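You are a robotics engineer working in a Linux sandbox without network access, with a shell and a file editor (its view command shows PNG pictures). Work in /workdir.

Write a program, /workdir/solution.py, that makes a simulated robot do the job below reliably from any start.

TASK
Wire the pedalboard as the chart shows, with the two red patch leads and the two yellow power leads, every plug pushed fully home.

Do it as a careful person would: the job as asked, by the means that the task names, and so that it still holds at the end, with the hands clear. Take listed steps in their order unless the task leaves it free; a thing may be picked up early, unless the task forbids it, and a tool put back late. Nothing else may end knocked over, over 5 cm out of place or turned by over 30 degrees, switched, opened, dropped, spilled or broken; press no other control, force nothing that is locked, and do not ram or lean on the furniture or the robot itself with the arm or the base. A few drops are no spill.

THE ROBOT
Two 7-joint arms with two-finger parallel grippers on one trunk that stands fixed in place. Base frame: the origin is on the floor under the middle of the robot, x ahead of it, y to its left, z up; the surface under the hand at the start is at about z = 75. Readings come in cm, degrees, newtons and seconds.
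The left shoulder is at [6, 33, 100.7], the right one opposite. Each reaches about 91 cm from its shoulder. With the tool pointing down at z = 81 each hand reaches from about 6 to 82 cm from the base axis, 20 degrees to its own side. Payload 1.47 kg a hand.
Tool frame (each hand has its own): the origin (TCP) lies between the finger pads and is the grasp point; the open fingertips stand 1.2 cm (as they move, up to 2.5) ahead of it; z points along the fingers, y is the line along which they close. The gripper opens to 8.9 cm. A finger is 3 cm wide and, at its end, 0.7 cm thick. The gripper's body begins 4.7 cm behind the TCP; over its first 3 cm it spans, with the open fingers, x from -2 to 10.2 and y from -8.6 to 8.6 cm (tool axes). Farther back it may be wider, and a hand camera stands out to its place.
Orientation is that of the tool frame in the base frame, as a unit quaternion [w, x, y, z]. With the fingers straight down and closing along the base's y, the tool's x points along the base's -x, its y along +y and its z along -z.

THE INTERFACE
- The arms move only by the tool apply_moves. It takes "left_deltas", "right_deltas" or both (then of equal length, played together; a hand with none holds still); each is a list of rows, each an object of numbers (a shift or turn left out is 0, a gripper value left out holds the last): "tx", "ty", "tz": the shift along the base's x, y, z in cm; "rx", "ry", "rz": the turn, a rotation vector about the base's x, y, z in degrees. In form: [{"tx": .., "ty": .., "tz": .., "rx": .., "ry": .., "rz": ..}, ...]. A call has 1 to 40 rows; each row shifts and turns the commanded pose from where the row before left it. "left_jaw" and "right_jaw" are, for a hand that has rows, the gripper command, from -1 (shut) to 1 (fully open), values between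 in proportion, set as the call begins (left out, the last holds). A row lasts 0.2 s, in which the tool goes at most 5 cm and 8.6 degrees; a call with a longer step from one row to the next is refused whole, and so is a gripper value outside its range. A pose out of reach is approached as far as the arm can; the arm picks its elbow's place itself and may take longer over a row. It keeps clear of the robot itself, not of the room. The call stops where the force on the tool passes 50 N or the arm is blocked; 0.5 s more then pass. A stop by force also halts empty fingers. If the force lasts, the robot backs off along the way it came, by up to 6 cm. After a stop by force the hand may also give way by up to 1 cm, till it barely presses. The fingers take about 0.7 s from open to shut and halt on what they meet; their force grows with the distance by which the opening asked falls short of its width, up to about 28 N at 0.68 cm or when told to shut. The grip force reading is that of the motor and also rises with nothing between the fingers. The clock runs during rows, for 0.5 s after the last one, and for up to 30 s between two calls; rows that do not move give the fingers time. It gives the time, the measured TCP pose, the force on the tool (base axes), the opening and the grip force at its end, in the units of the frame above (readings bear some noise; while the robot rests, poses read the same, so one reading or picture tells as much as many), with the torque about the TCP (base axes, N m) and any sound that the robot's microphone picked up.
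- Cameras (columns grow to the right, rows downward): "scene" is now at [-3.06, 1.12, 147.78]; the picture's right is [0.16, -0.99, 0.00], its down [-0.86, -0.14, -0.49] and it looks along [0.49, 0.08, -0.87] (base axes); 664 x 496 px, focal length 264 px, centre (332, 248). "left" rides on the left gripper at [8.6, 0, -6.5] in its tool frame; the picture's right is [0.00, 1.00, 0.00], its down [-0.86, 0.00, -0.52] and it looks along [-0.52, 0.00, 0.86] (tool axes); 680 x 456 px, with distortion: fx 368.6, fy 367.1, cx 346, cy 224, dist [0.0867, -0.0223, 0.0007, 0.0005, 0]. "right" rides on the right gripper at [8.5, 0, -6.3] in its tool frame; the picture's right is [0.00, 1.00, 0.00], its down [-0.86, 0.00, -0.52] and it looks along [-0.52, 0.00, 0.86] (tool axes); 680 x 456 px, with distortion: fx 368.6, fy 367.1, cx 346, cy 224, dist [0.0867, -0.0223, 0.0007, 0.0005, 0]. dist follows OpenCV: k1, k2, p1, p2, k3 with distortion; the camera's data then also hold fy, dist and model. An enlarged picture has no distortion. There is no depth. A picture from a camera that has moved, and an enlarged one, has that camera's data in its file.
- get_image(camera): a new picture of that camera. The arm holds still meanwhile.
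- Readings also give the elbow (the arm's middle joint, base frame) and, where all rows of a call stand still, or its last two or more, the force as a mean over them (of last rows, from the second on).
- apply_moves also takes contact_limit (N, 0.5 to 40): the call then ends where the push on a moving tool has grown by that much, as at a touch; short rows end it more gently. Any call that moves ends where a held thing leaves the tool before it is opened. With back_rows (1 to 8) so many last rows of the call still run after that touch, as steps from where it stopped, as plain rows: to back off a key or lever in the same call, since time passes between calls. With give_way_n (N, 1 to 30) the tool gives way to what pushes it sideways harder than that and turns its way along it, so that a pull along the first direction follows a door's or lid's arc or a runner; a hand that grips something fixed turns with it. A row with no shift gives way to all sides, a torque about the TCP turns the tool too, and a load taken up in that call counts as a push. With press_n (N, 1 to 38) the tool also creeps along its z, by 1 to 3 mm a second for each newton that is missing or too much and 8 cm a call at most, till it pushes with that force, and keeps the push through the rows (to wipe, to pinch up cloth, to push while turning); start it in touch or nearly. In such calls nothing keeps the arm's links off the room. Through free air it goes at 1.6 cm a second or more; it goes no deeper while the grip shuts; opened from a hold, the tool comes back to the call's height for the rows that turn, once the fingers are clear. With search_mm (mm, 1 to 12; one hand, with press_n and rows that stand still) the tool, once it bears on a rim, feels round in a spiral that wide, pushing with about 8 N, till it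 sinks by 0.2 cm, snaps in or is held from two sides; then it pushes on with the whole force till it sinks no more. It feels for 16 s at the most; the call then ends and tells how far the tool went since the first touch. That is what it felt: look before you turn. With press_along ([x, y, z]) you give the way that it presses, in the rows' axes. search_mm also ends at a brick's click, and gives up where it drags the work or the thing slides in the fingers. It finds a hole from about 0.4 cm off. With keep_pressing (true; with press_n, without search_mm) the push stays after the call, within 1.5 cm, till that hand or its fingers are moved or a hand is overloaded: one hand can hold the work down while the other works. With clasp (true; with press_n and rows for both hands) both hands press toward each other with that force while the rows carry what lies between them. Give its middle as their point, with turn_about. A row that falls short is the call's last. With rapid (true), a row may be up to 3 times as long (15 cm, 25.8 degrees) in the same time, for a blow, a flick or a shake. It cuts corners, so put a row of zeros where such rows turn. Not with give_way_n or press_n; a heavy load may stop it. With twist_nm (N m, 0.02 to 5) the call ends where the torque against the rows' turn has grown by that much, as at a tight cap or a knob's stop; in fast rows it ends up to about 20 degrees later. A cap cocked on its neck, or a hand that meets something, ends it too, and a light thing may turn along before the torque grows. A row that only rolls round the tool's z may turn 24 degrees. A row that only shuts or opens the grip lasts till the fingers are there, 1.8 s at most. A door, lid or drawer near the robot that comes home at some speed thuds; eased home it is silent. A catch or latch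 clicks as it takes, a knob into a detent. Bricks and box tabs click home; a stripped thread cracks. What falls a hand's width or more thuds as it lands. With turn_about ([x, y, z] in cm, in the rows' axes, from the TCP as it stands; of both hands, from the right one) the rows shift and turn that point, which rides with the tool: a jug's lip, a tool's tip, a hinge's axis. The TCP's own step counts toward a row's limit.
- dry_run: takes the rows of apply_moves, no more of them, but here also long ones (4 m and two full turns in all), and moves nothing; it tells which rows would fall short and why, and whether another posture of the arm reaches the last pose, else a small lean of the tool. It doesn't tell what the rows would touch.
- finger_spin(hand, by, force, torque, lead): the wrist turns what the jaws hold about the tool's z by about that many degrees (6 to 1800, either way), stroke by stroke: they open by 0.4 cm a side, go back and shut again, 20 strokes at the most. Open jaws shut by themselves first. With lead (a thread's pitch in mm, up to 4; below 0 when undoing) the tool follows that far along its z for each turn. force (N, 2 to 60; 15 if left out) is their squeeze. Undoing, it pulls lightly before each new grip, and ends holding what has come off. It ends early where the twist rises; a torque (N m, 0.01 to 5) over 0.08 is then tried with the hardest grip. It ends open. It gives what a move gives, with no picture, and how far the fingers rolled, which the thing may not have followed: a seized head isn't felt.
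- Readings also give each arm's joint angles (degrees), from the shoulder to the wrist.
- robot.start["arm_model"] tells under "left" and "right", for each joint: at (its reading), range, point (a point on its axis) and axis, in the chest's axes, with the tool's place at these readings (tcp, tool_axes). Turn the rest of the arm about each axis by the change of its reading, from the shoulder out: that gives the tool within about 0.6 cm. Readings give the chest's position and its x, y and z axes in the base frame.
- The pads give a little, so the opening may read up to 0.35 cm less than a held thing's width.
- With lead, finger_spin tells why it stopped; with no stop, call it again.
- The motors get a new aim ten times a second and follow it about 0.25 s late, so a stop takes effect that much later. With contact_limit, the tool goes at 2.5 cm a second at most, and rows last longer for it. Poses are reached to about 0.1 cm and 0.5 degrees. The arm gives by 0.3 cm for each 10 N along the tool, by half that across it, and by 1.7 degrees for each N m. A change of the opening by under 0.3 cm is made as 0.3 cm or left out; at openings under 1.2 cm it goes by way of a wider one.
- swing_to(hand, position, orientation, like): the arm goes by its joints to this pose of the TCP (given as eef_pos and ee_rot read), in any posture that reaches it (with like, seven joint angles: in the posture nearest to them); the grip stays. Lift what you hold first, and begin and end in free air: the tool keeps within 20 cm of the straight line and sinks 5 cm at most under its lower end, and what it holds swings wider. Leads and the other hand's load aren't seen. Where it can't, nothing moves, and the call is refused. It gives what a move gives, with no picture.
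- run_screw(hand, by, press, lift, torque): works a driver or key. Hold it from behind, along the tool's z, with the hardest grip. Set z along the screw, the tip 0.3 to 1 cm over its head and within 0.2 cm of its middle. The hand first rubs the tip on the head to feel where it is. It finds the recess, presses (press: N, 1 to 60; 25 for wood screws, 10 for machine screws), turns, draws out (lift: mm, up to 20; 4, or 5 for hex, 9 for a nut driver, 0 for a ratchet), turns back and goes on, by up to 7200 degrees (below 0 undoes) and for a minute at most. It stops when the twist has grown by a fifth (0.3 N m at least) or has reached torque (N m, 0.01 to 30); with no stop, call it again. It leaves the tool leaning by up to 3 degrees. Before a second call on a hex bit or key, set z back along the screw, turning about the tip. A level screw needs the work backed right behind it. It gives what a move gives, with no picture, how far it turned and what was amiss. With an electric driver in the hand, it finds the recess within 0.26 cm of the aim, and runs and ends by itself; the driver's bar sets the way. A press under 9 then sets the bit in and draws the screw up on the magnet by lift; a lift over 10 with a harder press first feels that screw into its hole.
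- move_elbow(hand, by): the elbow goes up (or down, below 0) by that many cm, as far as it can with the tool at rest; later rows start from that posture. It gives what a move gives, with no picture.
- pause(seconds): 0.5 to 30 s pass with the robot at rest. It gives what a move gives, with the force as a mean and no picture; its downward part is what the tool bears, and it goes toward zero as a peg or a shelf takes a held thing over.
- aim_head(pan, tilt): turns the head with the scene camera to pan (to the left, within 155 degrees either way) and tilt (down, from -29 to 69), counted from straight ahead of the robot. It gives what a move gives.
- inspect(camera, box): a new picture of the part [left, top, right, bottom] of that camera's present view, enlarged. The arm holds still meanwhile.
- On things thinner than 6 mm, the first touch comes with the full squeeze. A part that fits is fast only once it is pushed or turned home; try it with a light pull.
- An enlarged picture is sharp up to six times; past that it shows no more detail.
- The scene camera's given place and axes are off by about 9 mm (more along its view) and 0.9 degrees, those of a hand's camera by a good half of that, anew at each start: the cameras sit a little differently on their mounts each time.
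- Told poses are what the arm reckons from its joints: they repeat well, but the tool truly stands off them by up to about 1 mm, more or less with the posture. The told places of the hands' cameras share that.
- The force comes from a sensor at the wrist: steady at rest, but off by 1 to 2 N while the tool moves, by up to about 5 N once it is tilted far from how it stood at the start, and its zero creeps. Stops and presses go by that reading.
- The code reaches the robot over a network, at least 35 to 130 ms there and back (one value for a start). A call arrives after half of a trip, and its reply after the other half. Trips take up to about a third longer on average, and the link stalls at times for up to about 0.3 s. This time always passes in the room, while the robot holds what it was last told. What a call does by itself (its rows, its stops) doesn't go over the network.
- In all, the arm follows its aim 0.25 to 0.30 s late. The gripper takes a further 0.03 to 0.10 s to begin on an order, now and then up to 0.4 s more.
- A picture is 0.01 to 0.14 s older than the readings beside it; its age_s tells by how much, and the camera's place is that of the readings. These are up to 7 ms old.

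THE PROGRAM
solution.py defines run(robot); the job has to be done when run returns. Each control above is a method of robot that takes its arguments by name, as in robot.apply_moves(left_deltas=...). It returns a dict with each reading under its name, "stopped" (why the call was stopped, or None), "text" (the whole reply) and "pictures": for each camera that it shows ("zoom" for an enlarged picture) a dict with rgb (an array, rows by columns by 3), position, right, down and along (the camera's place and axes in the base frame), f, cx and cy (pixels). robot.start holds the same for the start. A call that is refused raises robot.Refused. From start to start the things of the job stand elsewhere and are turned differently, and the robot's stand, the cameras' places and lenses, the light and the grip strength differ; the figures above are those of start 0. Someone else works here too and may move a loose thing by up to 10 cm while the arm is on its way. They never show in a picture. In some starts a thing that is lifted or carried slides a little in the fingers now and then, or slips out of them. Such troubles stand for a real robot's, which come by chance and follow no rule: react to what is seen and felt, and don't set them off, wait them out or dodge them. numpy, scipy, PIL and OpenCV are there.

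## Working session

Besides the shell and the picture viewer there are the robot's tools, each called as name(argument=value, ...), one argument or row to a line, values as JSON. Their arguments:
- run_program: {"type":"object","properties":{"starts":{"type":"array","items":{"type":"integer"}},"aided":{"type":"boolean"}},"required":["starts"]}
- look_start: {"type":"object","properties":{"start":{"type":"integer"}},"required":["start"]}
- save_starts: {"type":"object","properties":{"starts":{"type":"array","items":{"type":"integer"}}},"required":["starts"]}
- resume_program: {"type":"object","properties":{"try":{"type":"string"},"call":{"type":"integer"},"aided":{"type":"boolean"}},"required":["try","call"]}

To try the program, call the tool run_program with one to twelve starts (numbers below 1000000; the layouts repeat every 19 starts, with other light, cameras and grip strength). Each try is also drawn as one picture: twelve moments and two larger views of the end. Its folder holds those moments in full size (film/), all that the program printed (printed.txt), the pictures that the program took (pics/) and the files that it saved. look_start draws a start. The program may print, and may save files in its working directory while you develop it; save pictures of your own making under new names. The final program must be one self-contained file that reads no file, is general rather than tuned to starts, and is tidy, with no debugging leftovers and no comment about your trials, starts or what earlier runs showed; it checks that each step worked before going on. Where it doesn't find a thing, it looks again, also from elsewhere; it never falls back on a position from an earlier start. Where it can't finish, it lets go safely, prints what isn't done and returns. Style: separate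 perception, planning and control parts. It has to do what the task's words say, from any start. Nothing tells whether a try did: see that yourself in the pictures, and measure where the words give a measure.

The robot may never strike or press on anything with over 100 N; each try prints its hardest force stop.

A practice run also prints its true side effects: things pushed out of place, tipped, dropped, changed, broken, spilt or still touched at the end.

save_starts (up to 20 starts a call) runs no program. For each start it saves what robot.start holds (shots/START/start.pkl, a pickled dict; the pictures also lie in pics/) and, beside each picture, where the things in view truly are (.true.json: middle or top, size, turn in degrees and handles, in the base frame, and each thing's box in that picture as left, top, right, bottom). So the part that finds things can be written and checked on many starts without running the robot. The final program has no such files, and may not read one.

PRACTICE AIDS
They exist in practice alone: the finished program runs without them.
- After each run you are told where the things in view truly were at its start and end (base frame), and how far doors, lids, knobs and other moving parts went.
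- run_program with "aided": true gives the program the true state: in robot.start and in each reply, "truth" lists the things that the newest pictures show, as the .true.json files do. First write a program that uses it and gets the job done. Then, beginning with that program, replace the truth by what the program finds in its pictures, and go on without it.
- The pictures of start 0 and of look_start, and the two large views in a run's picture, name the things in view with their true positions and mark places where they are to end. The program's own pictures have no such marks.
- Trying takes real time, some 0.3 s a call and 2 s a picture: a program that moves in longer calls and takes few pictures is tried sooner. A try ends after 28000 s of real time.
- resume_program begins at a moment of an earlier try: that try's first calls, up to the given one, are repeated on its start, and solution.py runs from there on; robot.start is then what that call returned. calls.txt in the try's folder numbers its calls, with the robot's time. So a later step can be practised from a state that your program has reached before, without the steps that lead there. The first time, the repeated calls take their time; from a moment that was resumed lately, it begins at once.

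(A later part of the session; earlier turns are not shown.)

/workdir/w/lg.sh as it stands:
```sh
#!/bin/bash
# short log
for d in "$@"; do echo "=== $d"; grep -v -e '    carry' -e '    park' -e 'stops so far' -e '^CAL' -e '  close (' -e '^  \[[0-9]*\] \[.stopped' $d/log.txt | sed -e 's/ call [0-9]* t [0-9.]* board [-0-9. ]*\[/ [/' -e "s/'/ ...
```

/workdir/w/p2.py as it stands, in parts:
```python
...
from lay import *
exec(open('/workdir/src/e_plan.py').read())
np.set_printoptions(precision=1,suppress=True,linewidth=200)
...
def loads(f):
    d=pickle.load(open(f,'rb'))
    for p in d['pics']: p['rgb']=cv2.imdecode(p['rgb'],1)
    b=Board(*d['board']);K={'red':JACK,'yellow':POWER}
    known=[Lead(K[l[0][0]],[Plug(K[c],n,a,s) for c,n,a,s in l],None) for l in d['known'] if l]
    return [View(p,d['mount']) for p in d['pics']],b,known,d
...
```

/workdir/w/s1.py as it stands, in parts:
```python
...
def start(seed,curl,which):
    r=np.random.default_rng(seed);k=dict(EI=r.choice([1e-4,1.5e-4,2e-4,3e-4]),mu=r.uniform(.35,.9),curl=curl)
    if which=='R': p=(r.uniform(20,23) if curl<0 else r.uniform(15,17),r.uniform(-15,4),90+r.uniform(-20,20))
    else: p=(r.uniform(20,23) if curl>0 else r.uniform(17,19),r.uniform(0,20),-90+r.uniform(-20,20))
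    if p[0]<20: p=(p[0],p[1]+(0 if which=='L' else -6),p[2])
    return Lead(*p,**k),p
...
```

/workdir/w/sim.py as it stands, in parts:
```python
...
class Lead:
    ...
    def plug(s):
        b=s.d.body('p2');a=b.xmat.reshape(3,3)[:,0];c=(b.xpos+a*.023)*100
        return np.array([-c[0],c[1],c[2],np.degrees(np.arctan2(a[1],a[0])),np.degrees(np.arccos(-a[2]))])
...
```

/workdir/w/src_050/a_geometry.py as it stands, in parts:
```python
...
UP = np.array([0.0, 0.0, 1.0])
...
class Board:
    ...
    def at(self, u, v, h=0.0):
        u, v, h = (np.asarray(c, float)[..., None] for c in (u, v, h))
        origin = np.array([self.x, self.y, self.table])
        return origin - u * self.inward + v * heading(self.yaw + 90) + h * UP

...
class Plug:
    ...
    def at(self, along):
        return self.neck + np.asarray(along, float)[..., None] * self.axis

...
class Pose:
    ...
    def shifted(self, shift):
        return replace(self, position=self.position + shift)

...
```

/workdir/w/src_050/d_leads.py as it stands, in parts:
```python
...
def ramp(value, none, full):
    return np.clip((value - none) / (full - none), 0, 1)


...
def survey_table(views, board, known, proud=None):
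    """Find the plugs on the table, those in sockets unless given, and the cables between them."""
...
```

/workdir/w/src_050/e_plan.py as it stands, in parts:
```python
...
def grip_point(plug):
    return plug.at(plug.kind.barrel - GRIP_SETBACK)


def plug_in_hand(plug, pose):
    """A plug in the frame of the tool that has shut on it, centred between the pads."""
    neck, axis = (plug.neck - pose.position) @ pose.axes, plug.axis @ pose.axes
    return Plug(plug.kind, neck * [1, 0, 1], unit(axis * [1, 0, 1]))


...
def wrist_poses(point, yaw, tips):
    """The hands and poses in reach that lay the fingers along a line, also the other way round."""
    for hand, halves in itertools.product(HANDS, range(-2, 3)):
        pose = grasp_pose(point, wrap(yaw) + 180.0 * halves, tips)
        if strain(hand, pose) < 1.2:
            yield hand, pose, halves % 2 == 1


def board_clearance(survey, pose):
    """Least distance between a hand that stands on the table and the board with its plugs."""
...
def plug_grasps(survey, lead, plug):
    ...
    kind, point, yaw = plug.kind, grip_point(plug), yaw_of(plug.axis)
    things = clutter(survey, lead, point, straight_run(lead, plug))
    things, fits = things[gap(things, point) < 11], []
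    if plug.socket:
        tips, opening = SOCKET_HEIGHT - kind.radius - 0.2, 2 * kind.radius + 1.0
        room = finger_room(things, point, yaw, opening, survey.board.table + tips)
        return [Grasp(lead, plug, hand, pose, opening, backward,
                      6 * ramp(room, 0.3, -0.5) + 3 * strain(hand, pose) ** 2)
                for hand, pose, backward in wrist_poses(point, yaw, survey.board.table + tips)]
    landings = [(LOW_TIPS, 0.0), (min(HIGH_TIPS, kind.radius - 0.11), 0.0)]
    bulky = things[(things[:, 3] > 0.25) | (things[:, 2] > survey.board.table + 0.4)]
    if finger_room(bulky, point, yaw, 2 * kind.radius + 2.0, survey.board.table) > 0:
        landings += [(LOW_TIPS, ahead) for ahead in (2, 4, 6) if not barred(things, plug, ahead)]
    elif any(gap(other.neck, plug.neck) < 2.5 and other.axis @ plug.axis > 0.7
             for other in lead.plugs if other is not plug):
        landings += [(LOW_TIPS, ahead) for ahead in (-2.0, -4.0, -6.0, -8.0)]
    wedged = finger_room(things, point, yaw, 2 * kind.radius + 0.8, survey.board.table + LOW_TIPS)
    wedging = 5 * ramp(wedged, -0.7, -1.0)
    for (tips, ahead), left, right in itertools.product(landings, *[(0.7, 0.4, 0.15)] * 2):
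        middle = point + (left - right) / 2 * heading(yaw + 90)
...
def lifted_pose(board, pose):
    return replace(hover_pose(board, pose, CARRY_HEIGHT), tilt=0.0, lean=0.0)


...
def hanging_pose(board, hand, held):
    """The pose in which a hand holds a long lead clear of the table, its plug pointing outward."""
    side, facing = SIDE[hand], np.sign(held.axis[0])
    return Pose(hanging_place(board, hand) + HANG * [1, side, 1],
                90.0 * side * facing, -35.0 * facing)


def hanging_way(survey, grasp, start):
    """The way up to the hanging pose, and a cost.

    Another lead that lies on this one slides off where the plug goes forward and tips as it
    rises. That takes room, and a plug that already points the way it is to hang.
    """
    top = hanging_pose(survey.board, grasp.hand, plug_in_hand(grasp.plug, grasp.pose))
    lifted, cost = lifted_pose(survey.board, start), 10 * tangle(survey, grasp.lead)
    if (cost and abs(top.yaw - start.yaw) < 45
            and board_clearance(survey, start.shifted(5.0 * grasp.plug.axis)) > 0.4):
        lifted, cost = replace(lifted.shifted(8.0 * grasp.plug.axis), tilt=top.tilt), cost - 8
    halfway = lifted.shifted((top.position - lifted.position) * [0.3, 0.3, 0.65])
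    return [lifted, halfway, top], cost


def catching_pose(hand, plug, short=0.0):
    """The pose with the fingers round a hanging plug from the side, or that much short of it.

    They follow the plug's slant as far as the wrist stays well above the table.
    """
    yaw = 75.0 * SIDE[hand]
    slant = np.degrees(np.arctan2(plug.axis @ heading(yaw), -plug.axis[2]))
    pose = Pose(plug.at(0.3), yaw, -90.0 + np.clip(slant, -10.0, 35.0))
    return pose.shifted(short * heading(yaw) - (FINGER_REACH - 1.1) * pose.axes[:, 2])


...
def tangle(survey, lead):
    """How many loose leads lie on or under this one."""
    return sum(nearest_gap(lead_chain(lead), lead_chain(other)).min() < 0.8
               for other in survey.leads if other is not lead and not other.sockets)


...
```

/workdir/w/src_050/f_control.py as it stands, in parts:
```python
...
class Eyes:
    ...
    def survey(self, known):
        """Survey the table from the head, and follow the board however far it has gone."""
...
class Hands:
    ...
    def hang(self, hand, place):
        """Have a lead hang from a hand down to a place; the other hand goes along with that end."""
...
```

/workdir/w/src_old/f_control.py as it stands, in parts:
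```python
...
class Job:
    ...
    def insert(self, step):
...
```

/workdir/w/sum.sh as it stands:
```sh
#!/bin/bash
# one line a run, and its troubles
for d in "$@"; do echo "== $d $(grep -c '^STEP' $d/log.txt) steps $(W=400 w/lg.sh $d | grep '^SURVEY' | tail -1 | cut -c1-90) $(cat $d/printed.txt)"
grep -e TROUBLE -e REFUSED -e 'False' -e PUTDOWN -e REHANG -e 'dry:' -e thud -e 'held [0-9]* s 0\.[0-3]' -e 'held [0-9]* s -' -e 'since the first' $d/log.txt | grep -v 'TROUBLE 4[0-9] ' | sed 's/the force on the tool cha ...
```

View /workdir/w/t.png

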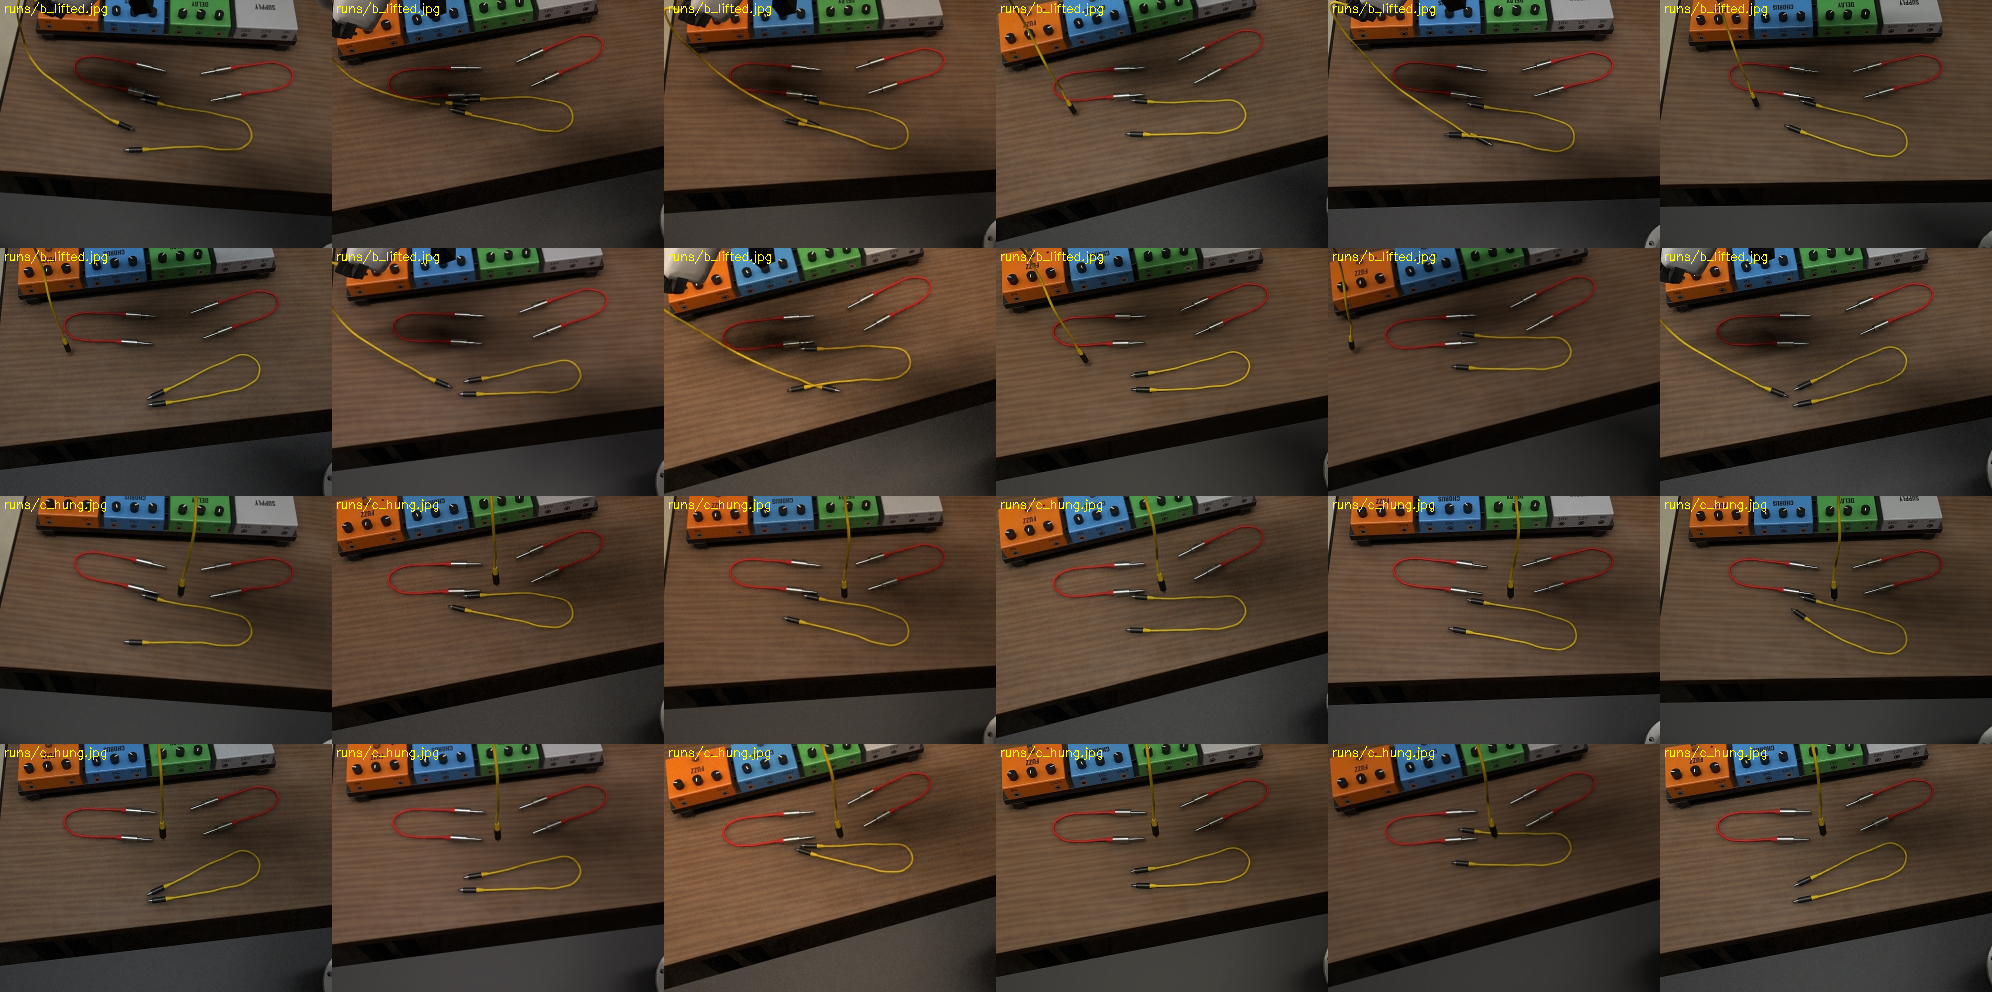

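```bash
cd /workdir; python3 - <<'E'
p='src/e_plan.py'; s=open(p).read()
a=s.index('def hanging_way'); b=s.index('def catching_pose')
s=s[:a]+'''def hanging_way(survey, grasp, start):
    """The way up to the hanging pose, and a cost.

    Another lead that lies on this one slides off where the plug goes forward and tips as it
    rises, and the far plug is then drawn out backward, away from the table's edge. That takes
    room, and a plug that already points the way it is to hang.
    """
    board, axis = survey.board, grasp.plug.axis
    top = hanging_pose(board, grasp.hand, plug_in_hand(grasp.plug, grasp.pose))
    lifted, cost = lifted_pose(board, start), 10 * tangle(survey, grasp.lead)
    if (cost and abs(top.yaw - start.yaw) < 45
            and board_clearance(survey, start.shifted(5.0 * axis)) > 0.4):
        inland = board.inward * ramp(survey.table.inland(start.position), 14.0, 10.0)
        lifted = replace(lifted.shifted(8.0 * axis + 3.0 * inland), tilt=top.tilt)
        return [lifted, lifted.shifted(-23.0 * axis + 3.5 * inland + 22.0 * UP), top], cost - 9
    return [lifted, lifted.shifted((top.position - lifted.position) * [0.3, 0.3, 0.65]), top], cost


'''+s[b:]
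open(p,'w').write(s)
E
grep -n "class Table" -A48 src/d_leads.py; timeout 120 python3 w/p2.py runs/051_start1085/sv{06,07,08,11,14,17,26}.pkl runs/051_start1009/sv06.pkl
```

```text
9:class TableMap:
10-    """The table as seen from above in some views, laid out on a grid in the board's frame.
11-
12-    Its layers tell for each cell how surely it shows red cable, yellow cable, anything else that
13-    stands out from the top (`solid`), and whether the bare top lies there or round about (`top`).
14-    """
15-
16-    def __init__(self, views, board, u_range, v_range, step):
17-        self.board, self.step = board, step
18-        self.corner = np.array([u_range[0], v_range[0]])
19-        u, v = np.arange(*u_range, step), np.arange(*v_range, step)
20-        self.points = board.at(u[:, None], v[None, :], 0.45)
21-        self.layers = {name: np.zeros(self.points.shape[:2], np.float32)
22-                       for name in ("red", "yellow", "solid", "top", "seen")}
23-        best = np.full(self.points.shape[:2], 2.0)
24-        for view in views:
25-            margin = view.margin(self.points)
26-            better = margin > best
27-            if better.sum() > 100:
28-                best[better] = margin[better]
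29-                for name, layer in self._classify(view.sample(self.points), margin > 0).items():
30-                    self.layers[name][better] = layer[better]
31-
32-    def _classify(self, rgb, seen):
33-        small = cv2.resize(rgb, None, fx=self.step / 0.3, fy=self.step / 0.3,
34-                           interpolation=cv2.INTER_AREA)
35-        ground = cv2.resize(cv2.medianBlur(small.astype(np.uint8), 23), rgb.shape[1::-1])
36-        clear = int(np.clip((4.0 - self.corner[0]) / self.step, 0, len(ground) - 1))
37-        ground = ground.astype(np.float32)[np.maximum(np.arange(len(ground)), clear)]
38-        usual = np.median(rgb[seen], axis=0)
39-        floor = 0.12 * max(usual.mean(), 50)
40-        r, g, b = np.moveaxis(np.log(cv2.GaussianBlur(rgb, (0, 0), 0.6) + floor)
41-                              - np.log(ground + floor), -1, 0)
42-        red = ramp(r - g, 0.3, 0.6) * ramp(r, -0.6, -0.3) * ramp(g - b, 0.6, 0.3)
43-        yellow = ramp(g - b, 0.3, 0.6) * ramp(g, -0.45, -0.15) * ramp(r - g, 0.35, 0.15)
44-        contrast = np.maximum(abs(r + g + b) / 3 / 0.42, (b - r) / 0.26)
45-        solid = ramp(contrast, 0.5, 1.0) * (1 - np.maximum(red, yellow))
46-        top = ground.mean(-1) > 0.45 * usual.mean()
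47-        return {"red": red, "yellow": yellow, "solid": solid, "top": top, "seen": seen}
48-
49-    @cached_property
50-    def _edge_distance(self):
51-        off = (self.layers["top"] < 0.5) & (self.board.local(self.points)[..., 0] > 12)
52-        off[-1] = True
53-        return ndimage.distance_transform_edt(~off) * self.step
54-
55-    def inland(self, points):
56-        """How far points lie from the table's front edge."""
57-        return self.look_up(self._edge_distance, points[None])[0]
1_start1085/sv06.pkl 2.2 0.5 y(19,-6,-99)>choru @(19,-1) r-99/2.4+6.0 c13.5 | y(19,-6,-99)>choruB @(19,-1) r81/2.4+6.0 c16.6 | y(19,-6,-99)>choru @(19,7) l-99/2.4+6.0 c17.9
1_start1085/sv07.pkl 2.2 0.5 y(21,0,95)^>TOW(19,2) l-83/2.1 c25.8 | ypinch(18,-11)>TOW(16,-12) l-76/1.4 c27.2 | ypinch(19,-9)>TOW(17,-10) l-76/1.4 c27.2
1_start1085/sv08.pkl 2.0 0.7 y(24,3,87)>delay @(19,7) l89/2.1-8.0 c12.6 | y(24,3,87)>delayB @(19,7) l-91/2.1-8.0 c16.2 | y(24,3,87)>delay @(19,-1) r89/2.1-8.0 c22.2
1_start1085/sv11.pkl 2.1 0.5 y(29,5,-176)>choru @(19,7) l-175/2.4 c16.6 | y(23,9,100)>delay @(19,7) l101/2.1-2.0 c16.9 | y(23,9,100)>delayB @(19,7) l-79/2.1-2.0 c20.0
1_start1085/sv14.pkl 2.0 0.5 y(29,5,-173)>choru @(19,7) l-173/2.4 c16.5 | y(23,8,100)>delay @(19,7) l102/2.1-2.0 c18.9 | y(29,5,-173)>choruB @(19,7) l7/2.4 c20.0
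1_start1085/sv17.pkl 1.8 0.5 y(30,4,-177)>choru @(19,7) l-177/2.4 c16.7 | y(30,4,-177)>choruB @(19,7) l3/2.4 c20.0 | y(30,4,-177)>choru @(19,-1) r183/2.4 c20.1
1_start1085/sv26.pkl 1.8 0.3 y(24,8,107)>delay @(19,-1) r108/1.8 c6.4 | y(24,8,107)>choru @(19,-1) r108/1.8 c9.4 | y(24,8,107)>delayB @(19,-1) r-72/1.8 c10.4
1_start1009/sv06.pkl 1.8 0.5 y(19,-6,-96)>choru @(19,-1) r-95/2.1+6.0 c14.8 | y(19,-6,-96)>choruB @(19,-1) r85/2.1+6.0 c18.1 | y(19,-6,-96)>choru @(19,7) l-95/2.1+6.0 c19.5
```

```bash
cd /workdir; python3 - <<'E'
p='src/e_plan.py'; s=open(p).read()
s=s.replace('''                for hand, pose, backward in wrist_poses(point, yaw, survey.board.table + tips)]
    landings =''','''                for hand, pose, backward in wrist_poses(point, yaw, survey.board.table + tips)]
    if survey.table.inland(point) < 0.2:
        return []
    landings =''')
open(p,'w').write(s)
E
timeout 120 python3 w/p2.py runs/051_start1085/sv{08,11,14,17}.pkl
cat > w/inl.py <<'E'
import sys,glob; sys.path.insert(0,'/workdir/w')
from p2 import *
import multiprocessing as mp
def one(f):
    V,b,known,d=loads(f); s=survey_table(V,b,known)
    g=b.at(*np.mgrid[13:24.0,-24:25.0]).reshape(-1,3)
    return f[5:], min([float(s.table.inland(grip_point(p))) for l in s.leads for p in l.plugs if not p.socket] or [99]), int((s.table.inland(g)<0.2).sum())
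if __name__=='__main__':
    with mp.Pool(2) as p:
        for r in p.imap(one,sys.argv[1:]): print('%s %.1f %d'%r,end='; ',flush=True)
E
timeout 200 python3 w/inl.py runs/050*/sv06.pkl runs/051_start3*/sv06.pkl runs/049_start{135,154,344,59,97}/sv0[78].pkl
```

```text
1_start1085/sv08.pkl 2.0 0.6 y(24,3,87)>delay @(19,7) l89/2.1-8.0 c12.6 | y(24,3,87)>delayB @(19,7) l-91/2.1-8.0 c16.2 | y(24,3,87)>delay @(19,-1) r89/2.1-8.0 c22.2
1_start1085/sv11.pkl 2.0 0.5 y(23,9,100)>delay @(19,7) l101/2.1-2.0 c16.9 | y(23,9,100)>delayB @(19,7) l-79/2.1-2.0 c20.0 | y(23,9,100)>choru @(19,7) l101/2.1-2.0 c20.6
1_start1085/sv14.pkl 2.0 0.5 y(23,8,100)>delay @(19,7) l102/2.1-2.0 c18.9 | y(23,8,100)>delayB @(19,7) l-78/2.1-2.0 c21.9 | y(23,8,100)>choru @(19,7) l102/2.1-2.0 c22.6
1_start1085/sv17.pkl 2.0 0.4 ypinch(20,13)>TOW(18,12) r-27/1.4 c25.9 | y(24,8,99)^>TOW(22,9) l-79/1.8 c26.5 | ypinch(22,2)>TOW(15,-2) l-67/1.4 c26.8
050_start308/sv06.pkl 5.2 0; 050_start309/sv06.pkl 6.0 2; 050_start310/sv06.pkl 3.4 0; 050_start311/sv06.pkl 4.3 0; 050_start312/sv06.pkl 7.0 0; 050_start313/sv06.pkl 15.5 0; 050_start314/sv06.pkl 5.7 0; 050_start315/sv06.pkl 6.5 0; 050_start316/sv06.pkl 6.6 0; 050_start317/sv06.pkl 5.4 0; 050_start318/sv06.pkl 7.3 0; 050_start319/sv06.pkl 4.7 0; 051_start320/sv06.pkl 4.4 0; 051_start321/sv06.pkl 2.8 0; 051_start322/sv06.pkl 6.1 0; 051_start323/sv06.pkl 15.4 0; 051_start324/sv06.pkl 5.7 0; 051_start326/sv06.pkl 7.0 0; 049_start135/sv07.pkl 2.9 0; 049_start135/sv08.pkl 0.2 0; 049_start154/sv07.pkl 1.4 0; 049_start154/sv08.pkl 99.0 0; 049_start344/sv07.pkl 0.5 0; 049_start344/sv08.pkl 14.4 0; 049_start59/sv07.pkl 2.0 0; 049_start59/sv08.pkl 99.0 0; 049_start97/sv07.pkl 2.2 0; 049_start97/sv08.pkl 99.0 0; 
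```

```bash
cd /workdir; sed -i 's/if survey.table.inland(point) < 0.2:/if survey.table.inland(point) < 0.1:/' src/e_plan.py; ./build.sh; awk 'length>100' src/*.py; rm -rf w/src_054; cp -r src w/src_054
```

```text
2348 solution.py
```

run_program(
  starts=[1009,1085,116,1123,1142,1161,1180,1199],
  aided=true,
)

```text
start 1009: the program ran to its end; ended at 781 s after 364 calls; force stops 0; side effects: none; picture: runs/054_start1009/film.png
truly, at the start (base frame, cm): red patch lead middle [41.2, 9.7, 75.4]; jack plug middle [42.3, 0.1, 75.7], turned 169.0 degrees; jack plug middle [36.4, 1.3, 75.7], turned 169.0 degrees; red patch lead middle [42.3, -23.0, 75.4]; jack plug middle [36.8, -15.0, 75.7], turned 16.0 degrees; jack plug middle [42.6, -13.4, 75.7], turned 16.0 degrees; yellow power lead middle [27.5, 1.1, 75.2]; power plug middle [28.6, -10.3, 75.5], turned 177.0 degrees; power plug middle [22.6, -10.0, 75.5], turned 177.0 degrees; yellow power lead middle [26.9, -12.3, 75.3]; power plug middle [23.4, -0.8, 75.5], turned -2.0 degrees; power plug middle [29.4, -1.0, 75.5], turned -2.0 degrees; pedalboard middle [53.7, -2.6, 79.7], turned -89.0 degrees; purple key switch middle [40.7, -47.8, 76.5], turned -180.0 degrees; orange key switch middle [49.1, -47.8, 76.5], turned -90.0 degrees; switch rack middle [44.9, -50.0, 75.5], turned -90.0 degrees
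truly, at the end (base frame, cm): red patch lead middle [37.6, 9.3, 79.5]; jack plug middle [46.7, 12.0, 80.4], turned -89.0 degrees; jack plug middle [46.8, 7.2, 80.4], turned -89.0 degrees; red patch lead middle [38.9, -1.7, 78.8]; jack plug middle [47.1, -5.2, 80.4], turned -89.0 degrees; jack plug middle [47.0, -0.4, 80.4], turned -88.0 degrees; yellow power lead middle [39.4, -11.3, 78.4]; power plug middle [46.8, -25.2, 80.4], turned -89.0 degrees; yellow power lead middle [39.6, -18.5, 77.9]; power plug middle [46.4, -9.0, 80.4], turned 92.0 degrees; power plug middle [46.7, -21.4, 80.4], turned 91.0 degrees; purple key switch middle [40.7, -47.8, 76.5], turned -180.0 degrees; blue key switch middle [44.9, -52.2, 76.5], turned 0.0 degrees; switch rack middle [44.9, -50.0, 75.5], turned -90.0 degrees; orange key switch middle [49.1, -47.8, 76.5], turned -90.0 degrees; keypad case middle [45.9, -66.0, 76.7], turned -90.0 degrees

start 1085: the program ran to its end; ended at 774 s after 346 calls; force stops 0; side effects: none; picture: runs/054_start1085/film.png
truly, at the start (base frame, cm): red patch lead middle [41.2, 9.7, 75.4]; jack plug middle [42.3, 0.1, 75.7], turned 169.0 degrees; jack plug middle [36.4, 1.3, 75.7], turned 169.0 degrees; red patch lead middle [42.3, -23.0, 75.4]; jack plug middle [36.8, -15.0, 75.7], turned 16.0 degrees; jack plug middle [42.6, -13.4, 75.7], turned 16.0 degrees; yellow power lead middle [27.5, 1.1, 75.2]; power plug middle [28.6, -10.3, 75.5], turned 177.0 degrees; power plug middle [22.6, -10.0, 75.5], turned 177.0 degrees; yellow power lead middle [26.9, -12.3, 75.3]; power plug middle [23.4, -0.8, 75.5], turned -2.0 degrees; power plug middle [29.4, -1.0, 75.5], turned -2.0 degrees; pedalboard middle [53.7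, -2.6, 79.7], turned -89.0 degrees; wiring chart middle [75.8, 2.8, 88.3], turned -98.0 degrees; purple key switch middle [40.7, -47.8, 76.5], turned -180.0 degrees; orange key switch middle [49.1, -47.8, 76.5], turned -90.0 degrees
truly, at the end (base frame, cm): red patch lead middle [37.6, 9.4, 79.5]; jack plug middle [46.6, 12.0, 80.4], turned -89.0 degrees; jack plug middle [46.8, 7.2, 80.4], turned -89.0 degrees; red patch lead middle [39.0, -1.5, 78.9]; jack plug middle [47.1, -5.2, 80.4], turned -89.0 degrees; jack plug middle [46.9, -0.4, 80.4], turned -88.0 degrees; yellow power lead middle [40.8, -11.1, 78.1]; power plug middle [46.8, -25.2, 80.4], turned -89.0 degrees; yellow power lead middle [36.2, -15.6, 77.3]; power plug middle [46.4, -9.0, 80.4], turned -89.0 degrees; power plug middle [46.7, -21.4, 80.4], turned -89.0 degrees; purple key switch middle [40.7, -47.8, 76.5], turned -180.0 degrees; blue key switch middle [44.9, -52.2, 76.5], turned 0.0 degrees; switch rack middle [44.9, -50.0, 75.5], turned -90.0 degrees; orange key switch middle [49.1, -47.8, 76.5], turned -90.0 degrees; keypad case middle [45.9, -66.0, 76.7], turned -90.0 degrees

start 116: the program ran to its end; ended at 680 s after 323 calls; force stops 0; side effects: none; picture: runs/054_start116/film.png
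truly, at the start (base frame, cm): red patch lead middle [41.2, 9.7, 75.4]; jack plug middle [42.3, 0.1, 75.7], turned 169.0 degrees; jack plug middle [36.4, 1.3, 75.7], turned 169.0 degrees; red patch lead middle [42.3, -23.0, 75.4]; jack plug middle [36.8, -15.0, 75.7], turned 16.0 degrees; jack plug middle [42.6, -13.4, 75.7], turned 16.0 degrees; yellow power lead middle [27.5, 1.1, 75.2]; power plug middle [28.6, -10.3, 75.5], turned 177.0 degrees; power plug middle [22.6, -10.0, 75.5], turned 177.0 degrees; yellow power lead middle [26.9, -12.3, 75.3]; power plug middle [23.4, -0.8, 75.5], turned -2.0 degrees; power plug middle [29.4, -1.0, 75.5], turned -2.0 degrees; pedalboard middle [53.7, -2.7, 79.7], turned -89.0 degrees; wiring chart middle [75.8, 2.8, 88.3], turned -98.0 degrees
truly, at the end (base frame, cm): red patch lead middle [37.6, 9.4, 79.5]; jack plug middle [46.7, 12.0, 80.4], turned -89.0 degrees; jack plug middle [46.7, 7.2, 80.4], turned -89.0 degrees; red patch lead middle [39.0, -1.7, 78.9]; jack plug middle [47.1, -5.2, 80.4], turned -89.0 degrees; jack plug middle [47.0, -0.4, 80.4], turned -88.0 degrees; yellow power lead middle [39.7, -11.0, 78.7]; power plug middle [46.7, -25.2, 80.4], turned -88.0 degrees; power plug middle [46.2, 3.4, 80.4], turned -89.0 degrees; yellow power lead middle [26.9, -17.3, 2.0]; power plug middle [21.1, -11.5, 5.2], turned 19.0 degrees; power plug middle [17.5, -10.5, 5.1], turned 52.0 degrees; purple key switch middle [40.7, -47.8, 76.5], turned -180.0 degrees; blue key switch middle [44.9, -52.2, 76.5], turned 0.0 degrees; switch rack middle [44.9, -50.0, 75.5], turned -90.0 degrees; orange key switch middle [49.1, -47.8, 76.5], turned -90.0 degrees
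Not done: no lead joins delay DC and supply 12V

start 1123: the program ran to its end; ended at 784 s after 346 calls; force stops 0; side effects: none; picture: runs/054_start1123/film.png
truly, at the start (base frame, cm): red patch lead middle [41.2, 9.7, 75.4]; jack plug middle [42.3, 0.1, 75.7], turned 169.0 degrees; jack plug middle [36.4, 1.3, 75.7], turned 169.0 degrees; red patch lead middle [42.3, -23.0, 75.4]; jack plug middle [36.8, -15.0, 75.7], turned 16.0 degrees; jack plug middle [42.6, -13.4, 75.7], turned 16.0 degrees; yellow power lead middle [27.5, 1.1, 75.2]; power plug middle [28.6, -10.3, 75.5], turned 177.0 degrees; power plug middle [22.6, -10.0, 75.5], turned 177.0 degrees; yellow power lead middle [26.9, -12.3, 75.3]; power plug middle [23.4, -0.8, 75.5], turned -2.0 degrees; power plug middle [29.4, -1.0, 75.5], turned -2.0 degrees; pedalboard middle [53.7, -2.7, 79.7], turned -89.0 degrees
truly, at the end (base frame, cm): red patch lead middle [37.5, 9.4, 79.5]; jack plug middle [46.7, 12.0, 80.4], turned -89.0 degrees; jack plug middle [46.7, 7.2, 80.4], turned -89.0 degrees; red patch lead middle [38.9, -1.6, 79.0]; jack plug middle [47.1, -5.2, 80.4], turned -89.0 degrees; jack plug middle [46.9, -0.4, 80.4], turned -88.0 degrees; yellow power lead middle [40.6, -11.1, 78.7]; power plug middle [46.6, -25.2, 80.4], turned -90.0 degrees; yellow power lead middle [38.3, -19.3, 77.8]; power plug middle [46.7, -21.4, 80.4], turned 90.0 degrees; power plug middle [46.4, -9.0, 80.4], turned -89.0 degrees; purple key switch middle [40.7, -47.8, 76.5], turned -180.0 degrees; blue key switch middle [44.9, -52.2, 76.5], turned 0.0 degrees; switch rack middle [44.9, -50.0, 75.5], turned -90.0 degrees; orange key switch middle [49.1, -47.8, 76.5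], turned -90.0 degrees; keypad case middle [45.9, -66.0, 76.7], turned -90.0 degrees

start 1142: the program ran to its end; ended at 774 s after 345 calls; force stops 0; side effects: none; picture: runs/054_start1142/film.png
truly, at the start (base frame, cm): red patch lead middle [41.2, 9.7, 75.4]; jack plug middle [42.3, 0.1, 75.7], turned 169.0 degrees; jack plug middle [36.4, 1.3, 75.7], turned 169.0 degrees; red patch lead middle [42.3, -23.0, 75.4]; jack plug middle [36.8, -15.0, 75.7], turned 16.0 degrees; jack plug middle [42.6, -13.4, 75.7], turned 16.0 degrees; yellow power lead middle [27.5, 1.1, 75.2]; power plug middle [28.6, -10.3, 75.5], turned 177.0 degrees; power plug middle [22.6, -10.0, 75.5], turned 177.0 degrees; yellow power lead middle [26.9, -12.3, 75.3]; power plug middle [23.4, -0.8, 75.5], turned -2.0 degrees; power plug middle [29.4, -1.0, 75.5], turned -2.0 degrees; pedalboard middle [53.7, -2.6, 79.7], turned -89.0 degrees; purple key switch middle [40.7, -47.8, 76.5], turned -180.0 degrees; orange key switch middle [49.1, -47.8, 76.5], turned -90.0 degrees; wiring chart middle [75.8, 2.8, 88.3], turned -98.0 degrees
truly, at the end (base frame, cm): red patch lead middle [37.5, 9.3, 79.5]; jack plug middle [46.6, 12.0, 80.4], turned -89.0 degrees; jack plug middle [46.7, 7.2, 80.4], turned -89.0 degrees; red patch lead middle [39.0, -1.5, 78.9]; jack plug middle [47.0, -5.2, 80.4], turned -89.0 degrees; jack plug middle [46.9, -0.4, 80.4], turned -88.0 degrees; yellow power lead middle [40.7, -11.1, 78.1]; power plug middle [46.8, -25.2, 80.4], turned -89.0 degrees; power plug middle [46.2, 3.4, 80.4], turned -89.0 degrees; yellow power lead middle [36.1, -15.6, 77.3]; power plug middle [46.4, -9.0, 80.4], turned -89.0 degrees; power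 plug middle [46.7, -21.4, 80.4], turned -89.0 degrees; purple key switch middle [40.7, -47.8, 76.5], turned -180.0 degrees; blue key switch middle [44.9, -52.2, 76.5], turned 0.0 degrees; switch rack middle [44.9, -50.0, 75.5], turned -90.0 degrees; orange key switch middle [49.1, -47.8, 76.5], turned -90.0 degrees

start 1161: the program ran to its end; ended at 766 s after 355 calls; force stops 0; side effects: none; picture: runs/054_start1161/film.png
truly, at the start (base frame, cm): red patch lead middle [41.2, 9.7, 75.4]; jack plug middle [42.3, 0.1, 75.7], turned 169.0 degrees; jack plug middle [36.4, 1.3, 75.7], turned 169.0 degrees; red patch lead middle [42.3, -23.0, 75.4]; jack plug middle [36.8, -15.0, 75.7], turned 16.0 degrees; jack plug middle [42.6, -13.4, 75.7], turned 16.0 degrees; yellow power lead middle [27.5, 1.1, 75.2]; power plug middle [28.6, -10.3, 75.5], turned 177.0 degrees; power plug middle [22.6, -10.0, 75.5], turned 177.0 degrees; yellow power lead middle [26.9, -12.3, 75.3]; power plug middle [23.4, -0.8, 75.5], turned -2.0 degrees; power plug middle [29.4, -1.0, 75.5], turned -2.0 degrees; pedalboard middle [53.7, -2.6, 79.7], turned -89.0 degrees
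truly, at the end (base frame, cm): red patch lead middle [37.6, 9.4, 79.5]; jack plug middle [46.7, 12.0, 80.4], turned -89.0 degrees; jack plug middle [46.8, 7.2, 80.4], turned -89.0 degrees; red patch lead middle [38.9, -1.6, 79.0]; jack plug middle [47.1, -5.1, 80.4], turned -89.0 degrees; jack plug middle [46.8, -0.4, 80.4], turned -88.0 degrees; yellow power lead middle [38.9, -10.9, 77.4]; power plug middle [46.2, 3.4, 80.4], turned -88.0 degrees; power plug middle [46.8, -25.2, 80.4], turned -89.0 degrees; yellow power lead middle [36.2, -15.6, 77.2]; power plug middle [46.4, -9.0, 80.4], turned -89.0 degrees; power plug middle [46.7, -21.4, 80.4], turned -89.0 degrees; purple key switch middle [40.7, -47.8, 76.5], turned -180.0 degrees; blue key switch middle [44.9, -52.2, 76.5], turned 0.0 degrees; switch rack middle [44.9, -50.0, 75.5], turned -90.0 degrees; orange key switch middle [49.1, -47.8, 76.5], turned -90.0 degrees

start 1180: the program ran to its end; ended at 835 s after 376 calls; force stops 0; side effects: none; picture: runs/054_start1180/film.png
truly, at the start (base frame, cm): red patch lead middle [41.2, 9.7, 75.4]; jack plug middle [42.3, 0.1, 75.7], turned 169.0 degrees; jack plug middle [36.4, 1.3, 75.7], turned 169.0 degrees; red patch lead middle [42.3, -23.0, 75.4]; jack plug middle [36.8, -15.0, 75.7], turned 16.0 degrees; jack plug middle [42.6, -13.4, 75.7], turned 16.0 degrees; yellow power lead middle [27.5, 1.1, 75.2]; power plug middle [28.6, -10.3, 75.5], turned 177.0 degrees; power plug middle [22.6, -10.0, 75.5], turned 177.0 degrees; yellow power lead middle [26.9, -12.3, 75.3]; power plug middle [23.4, -0.8, 75.5], turned -2.0 degrees; power plug middle [29.4, -1.0, 75.5], turned -2.0 degrees; pedalboard middle [53.7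, -2.6, 79.7], turned -89.0 degrees; wiring chart middle [75.8, 2.8, 88.3], turned -98.0 degrees
truly, at the end (base frame, cm): red patch lead middle [37.6, 9.4, 79.5]; jack plug middle [46.7, 12.0, 80.4], turned -89.0 degrees; jack plug middle [46.8, 7.2, 80.4], turned -89.0 degrees; red patch lead middle [39.0, -1.6, 78.8]; jack plug middle [47.1, -5.1, 80.4], turned -89.0 degrees; jack plug middle [47.0, -0.4, 80.4], turned -88.0 degrees; yellow power lead middle [38.5, -11.2, 78.5]; power plug middle [46.7, -25.1, 80.4], turned -90.0 degrees; power plug middle [46.2, 3.4, 80.4], turned -88.0 degrees; yellow power lead middle [36.2, -15.4, 77.9]; power plug middle [46.7, -21.4, 80.4], turned -89.0 degrees; power plug middle [46.4, -9.0, 80.4], turned 92.0 degrees; purple key switch middle [40.7, -47.8, 76.5], turned -180.0 degrees; blue key switch middle [44.9, -52.2, 76.5], turned 0.0 degrees; switch rack middle [44.9, -50.0, 75.5], turned -90.0 degrees; orange key switch middle [49.1, -47.8, 76.5], turned -90.0 degrees

start 1199: the program ran to its end; ended at 824 s after 369 calls; force stops 0; side effects: none; picture: runs/054_start1199/film.png
truly, at the start (base frame, cm): red patch lead middle [41.2, 9.7, 75.4]; jack plug middle [42.3, 0.1, 75.7], turned 169.0 degrees; jack plug middle [36.4, 1.3, 75.7], turned 169.0 degrees; red patch lead middle [42.3, -23.0, 75.4]; jack plug middle [36.8, -15.0, 75.7], turned 16.0 degrees; jack plug middle [42.6, -13.4, 75.7], turned 16.0 degrees; yellow power lead middle [27.5, 1.1, 75.2]; power plug middle [28.6, -10.3, 75.5], turned 177.0 degrees; power plug middle [22.6, -10.0, 75.5], turned 177.0 degrees; yellow power lead middle [26.9, -12.3, 75.3]; power plug middle [23.4, -0.8, 75.5], turned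 -2.0 degrees; power plug middle [29.4, -1.0, 75.5], turned -2.0 degrees; pedalboard middle [53.7, -2.6, 79.7], turned -89.0 degrees; purple key switch middle [40.7, -47.8, 76.5], turned -180.0 degrees; orange key switch middle [49.1, -47.8, 76.5], turned -90.0 degrees; wiring chart middle [75.8, 2.8, 88.3], turned -98.0 degrees
truly, at the end (base frame, cm): red patch lead middle [37.6, 9.3, 79.5]; jack plug middle [46.7, 12.0, 80.4], turned -89.0 degrees; jack plug middle [46.7, 7.2, 80.4], turned -89.0 degrees; red patch lead middle [39.1, -1.5, 78.7]; jack plug middle [47.1, -5.2, 80.4], turned -89.0 degrees; jack plug middle [47.0, -0.4, 80.4], turned -88.0 degrees; yellow power lead middle [40.6, -11.2, 77.9]; power plug middle [46.8, -25.2, 80.4], turned -89.0 degrees; yellow power lead middle [36.1, -15.7, 77.3]; power plug middle [46.4, -9.0, 80.4], turned -89.0 degrees; power plug middle [46.7, -21.4, 80.4], turned -89.0 degrees; purple key switch middle [40.7, -47.8, 76.5], turned -180.0 degrees; blue key switch middle [44.9, -52.2, 76.5], turned 0.0 degrees; switch rack middle [44.9, -50.0, 75.5], turned -90.0 degrees; orange key switch middle [49.1, -47.8, 76.5], turned -90.0 degrees; keypad case middle [45.9, -66.0, 76.7], turned -90.0 degrees
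```

```bash
cd /workdir; w/sum.sh runs/054_* | grep -v 'dry:'; grep -H '^STEP y' runs/054_*/log.txt | cut -c10-150
```

```text
== runs/054_start1009 6 steps SURVEY 10 [R1 R2 Y2, Y1] 
== runs/054_start1085 6 steps SURVEY 8 [R1 R2 Y2, Y1] 
  TROUBLE 218 stopped in row 12 (right hand): TOUCH
== runs/054_start1123 6 steps SURVEY 8 [R1 R2 Y2, Y1] 
  REHANG right [4.49, 1.01]
  held 8 s 0.38 dtip [0.34 0.24] pitch 4.5 off [13.  7.] w 0.96 truth-prior [-0.08  0.02 -0.04] tilt 94 yaw -175
== runs/054_start1142 6 steps SURVEY 8 [R1 R2 Y2, Y1] 
  TROUBLE 219 stopped in row 12 (right hand): TOUCH
== runs/054_start116 5 steps SURVEY 16 [R1 R2 Y2] Not done: no lead joins delay DC and supply 12V
  REHANG right [4.52, 0.99]
  [223] ['heard: thud, thud']
== runs/054_start1161 6 steps SURVEY 8 [R1 R2 Y2, Y1] 
== runs/054_start1180 7 steps SURVEY 9 [R1 R2 Y2, Y1] 
  TROUBLE 142 stopped in row 3 (right hand): the held thing left the tool
  PUTDOWN ['right'] [0.0]
== runs/054_start1199 7 steps SURVEY 9 [R1 R2 Y2, Y1] 
  TROUBLE 98 stopped in row 3 (left hand): the held thing left the tool
  PUTDOWN ['left'] [0.0]
  TROUBLE 304 stopped in row 11 (left hand): TOUCH
start1009/log.txt:STEP y (21.1,-5.3,-116) right -114/2.1 -> chorus DC+supply 9V HANG w-204 @(19.0,-0.7)  c14.2
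start1009/log.txt:STEP y (12.5,-24.1,-130) right -128/2.4 -> delay DC+supply 12V HANGLOW w-132 @(19.0,-0.7)  c9.2
start1085/log.txt:STEP y (19.0,-6.1,-96) right -94/2.1 AHEAD6.0 -> chorus DC+supply 9V HANG w-180 @(19.0,-0.8)  c16.7
start1085/log.txt:STEP y (22.4,2.9,87) left 88/2.4 -> delay DC+supply 12V HANGLOW w-165 @(18.9,7.2)  c3.5
start1123/log.txt:STEP y (20.8,-5.5,-116) right -114/2.4 -> chorus DC+supply 9V HANG w-200 @(19.0,-0.8)  c11.9
start1123/log.txt:STEP y (16.9,-3.8,-174) right 186/2.4 -> delay DC+supply 12V HANGLOW w73 @(19.0,-0.8)  c3.4
start1142/log.txt:STEP y (19.1,-6.1,-96) right -94/2.1 AHEAD6.0 -> chorus DC+supply 9V HANG w-181 @(19.0,-0.8)  c15.1
start1142/log.txt:STEP y (18.4,2.0,65) left 66/2.4 -> delay DC+supply 12V HANGLOW w-180 @(18.8,7.2)  c2.0
start116/log.txt:STEP y (21.0,-5.5,-118) right -117/2.1 -> chorus DC+supply 9V HANG w-207 @(19.0,-0.8)  c12.1
start1161/log.txt:STEP y (21.9,-4.9,-125) left -124/1.8 -> chorus DC+supply 9V HANG w-212 @(18.8,7.2)  c22.7
start1161/log.txt:STEP y (24.6,1.3,89) left 90/2.4 -> delay DC+supply 12V HANG w-161 @(18.8,7.2)  c2.8
start1180/log.txt:STEP y (20.9,-5.5,-119) right 61/2.1 -> chorus DC+supply 9V HANGBACK w-206 @(19.0,-0.9)  c15.5
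start1180/log.txt:STEP y (22.8,-5.5,160) right 161/2.4 -> delay DC+supply 12V HANGLOW w-4 @(19.0,-0.9)  c3.6
start1199/log.txt:STEP y (21.1,-5.3,-119) right 61/2.1 -> chorus DC+supply 9V HANGBACK w-204 @(19.0,-0.8)  c16.4
start1199/log.txt:STEP y (14.4,1.5,48) left 49/2.4 AHEAD-4.0 -> delay DC+supply 12V HANGLOW w-205 @(18.8,7.2)  c5.1
```

```bash
cd /workdir && cat build.sh && ./build.sh final && awk 'length>100' src/*.py | head && wc -l solution.py && grep -n -i "debug\|pickle\|open(\|truth\|imwrite" solution.py | head; python -c "import ast;ast.parse(open('solution.py').read())"; cp solution.py w/final_055.py
```

```text
#!/bin/bash
cd /workdir; cat src/[a-f]_*.py > solution.py
[ "$1" = final ] || cat w/debug.py >> solution.py
python3 -m py_compile solution.py && wc -l solution.py
2234 solution.py
2234 solution.py
```

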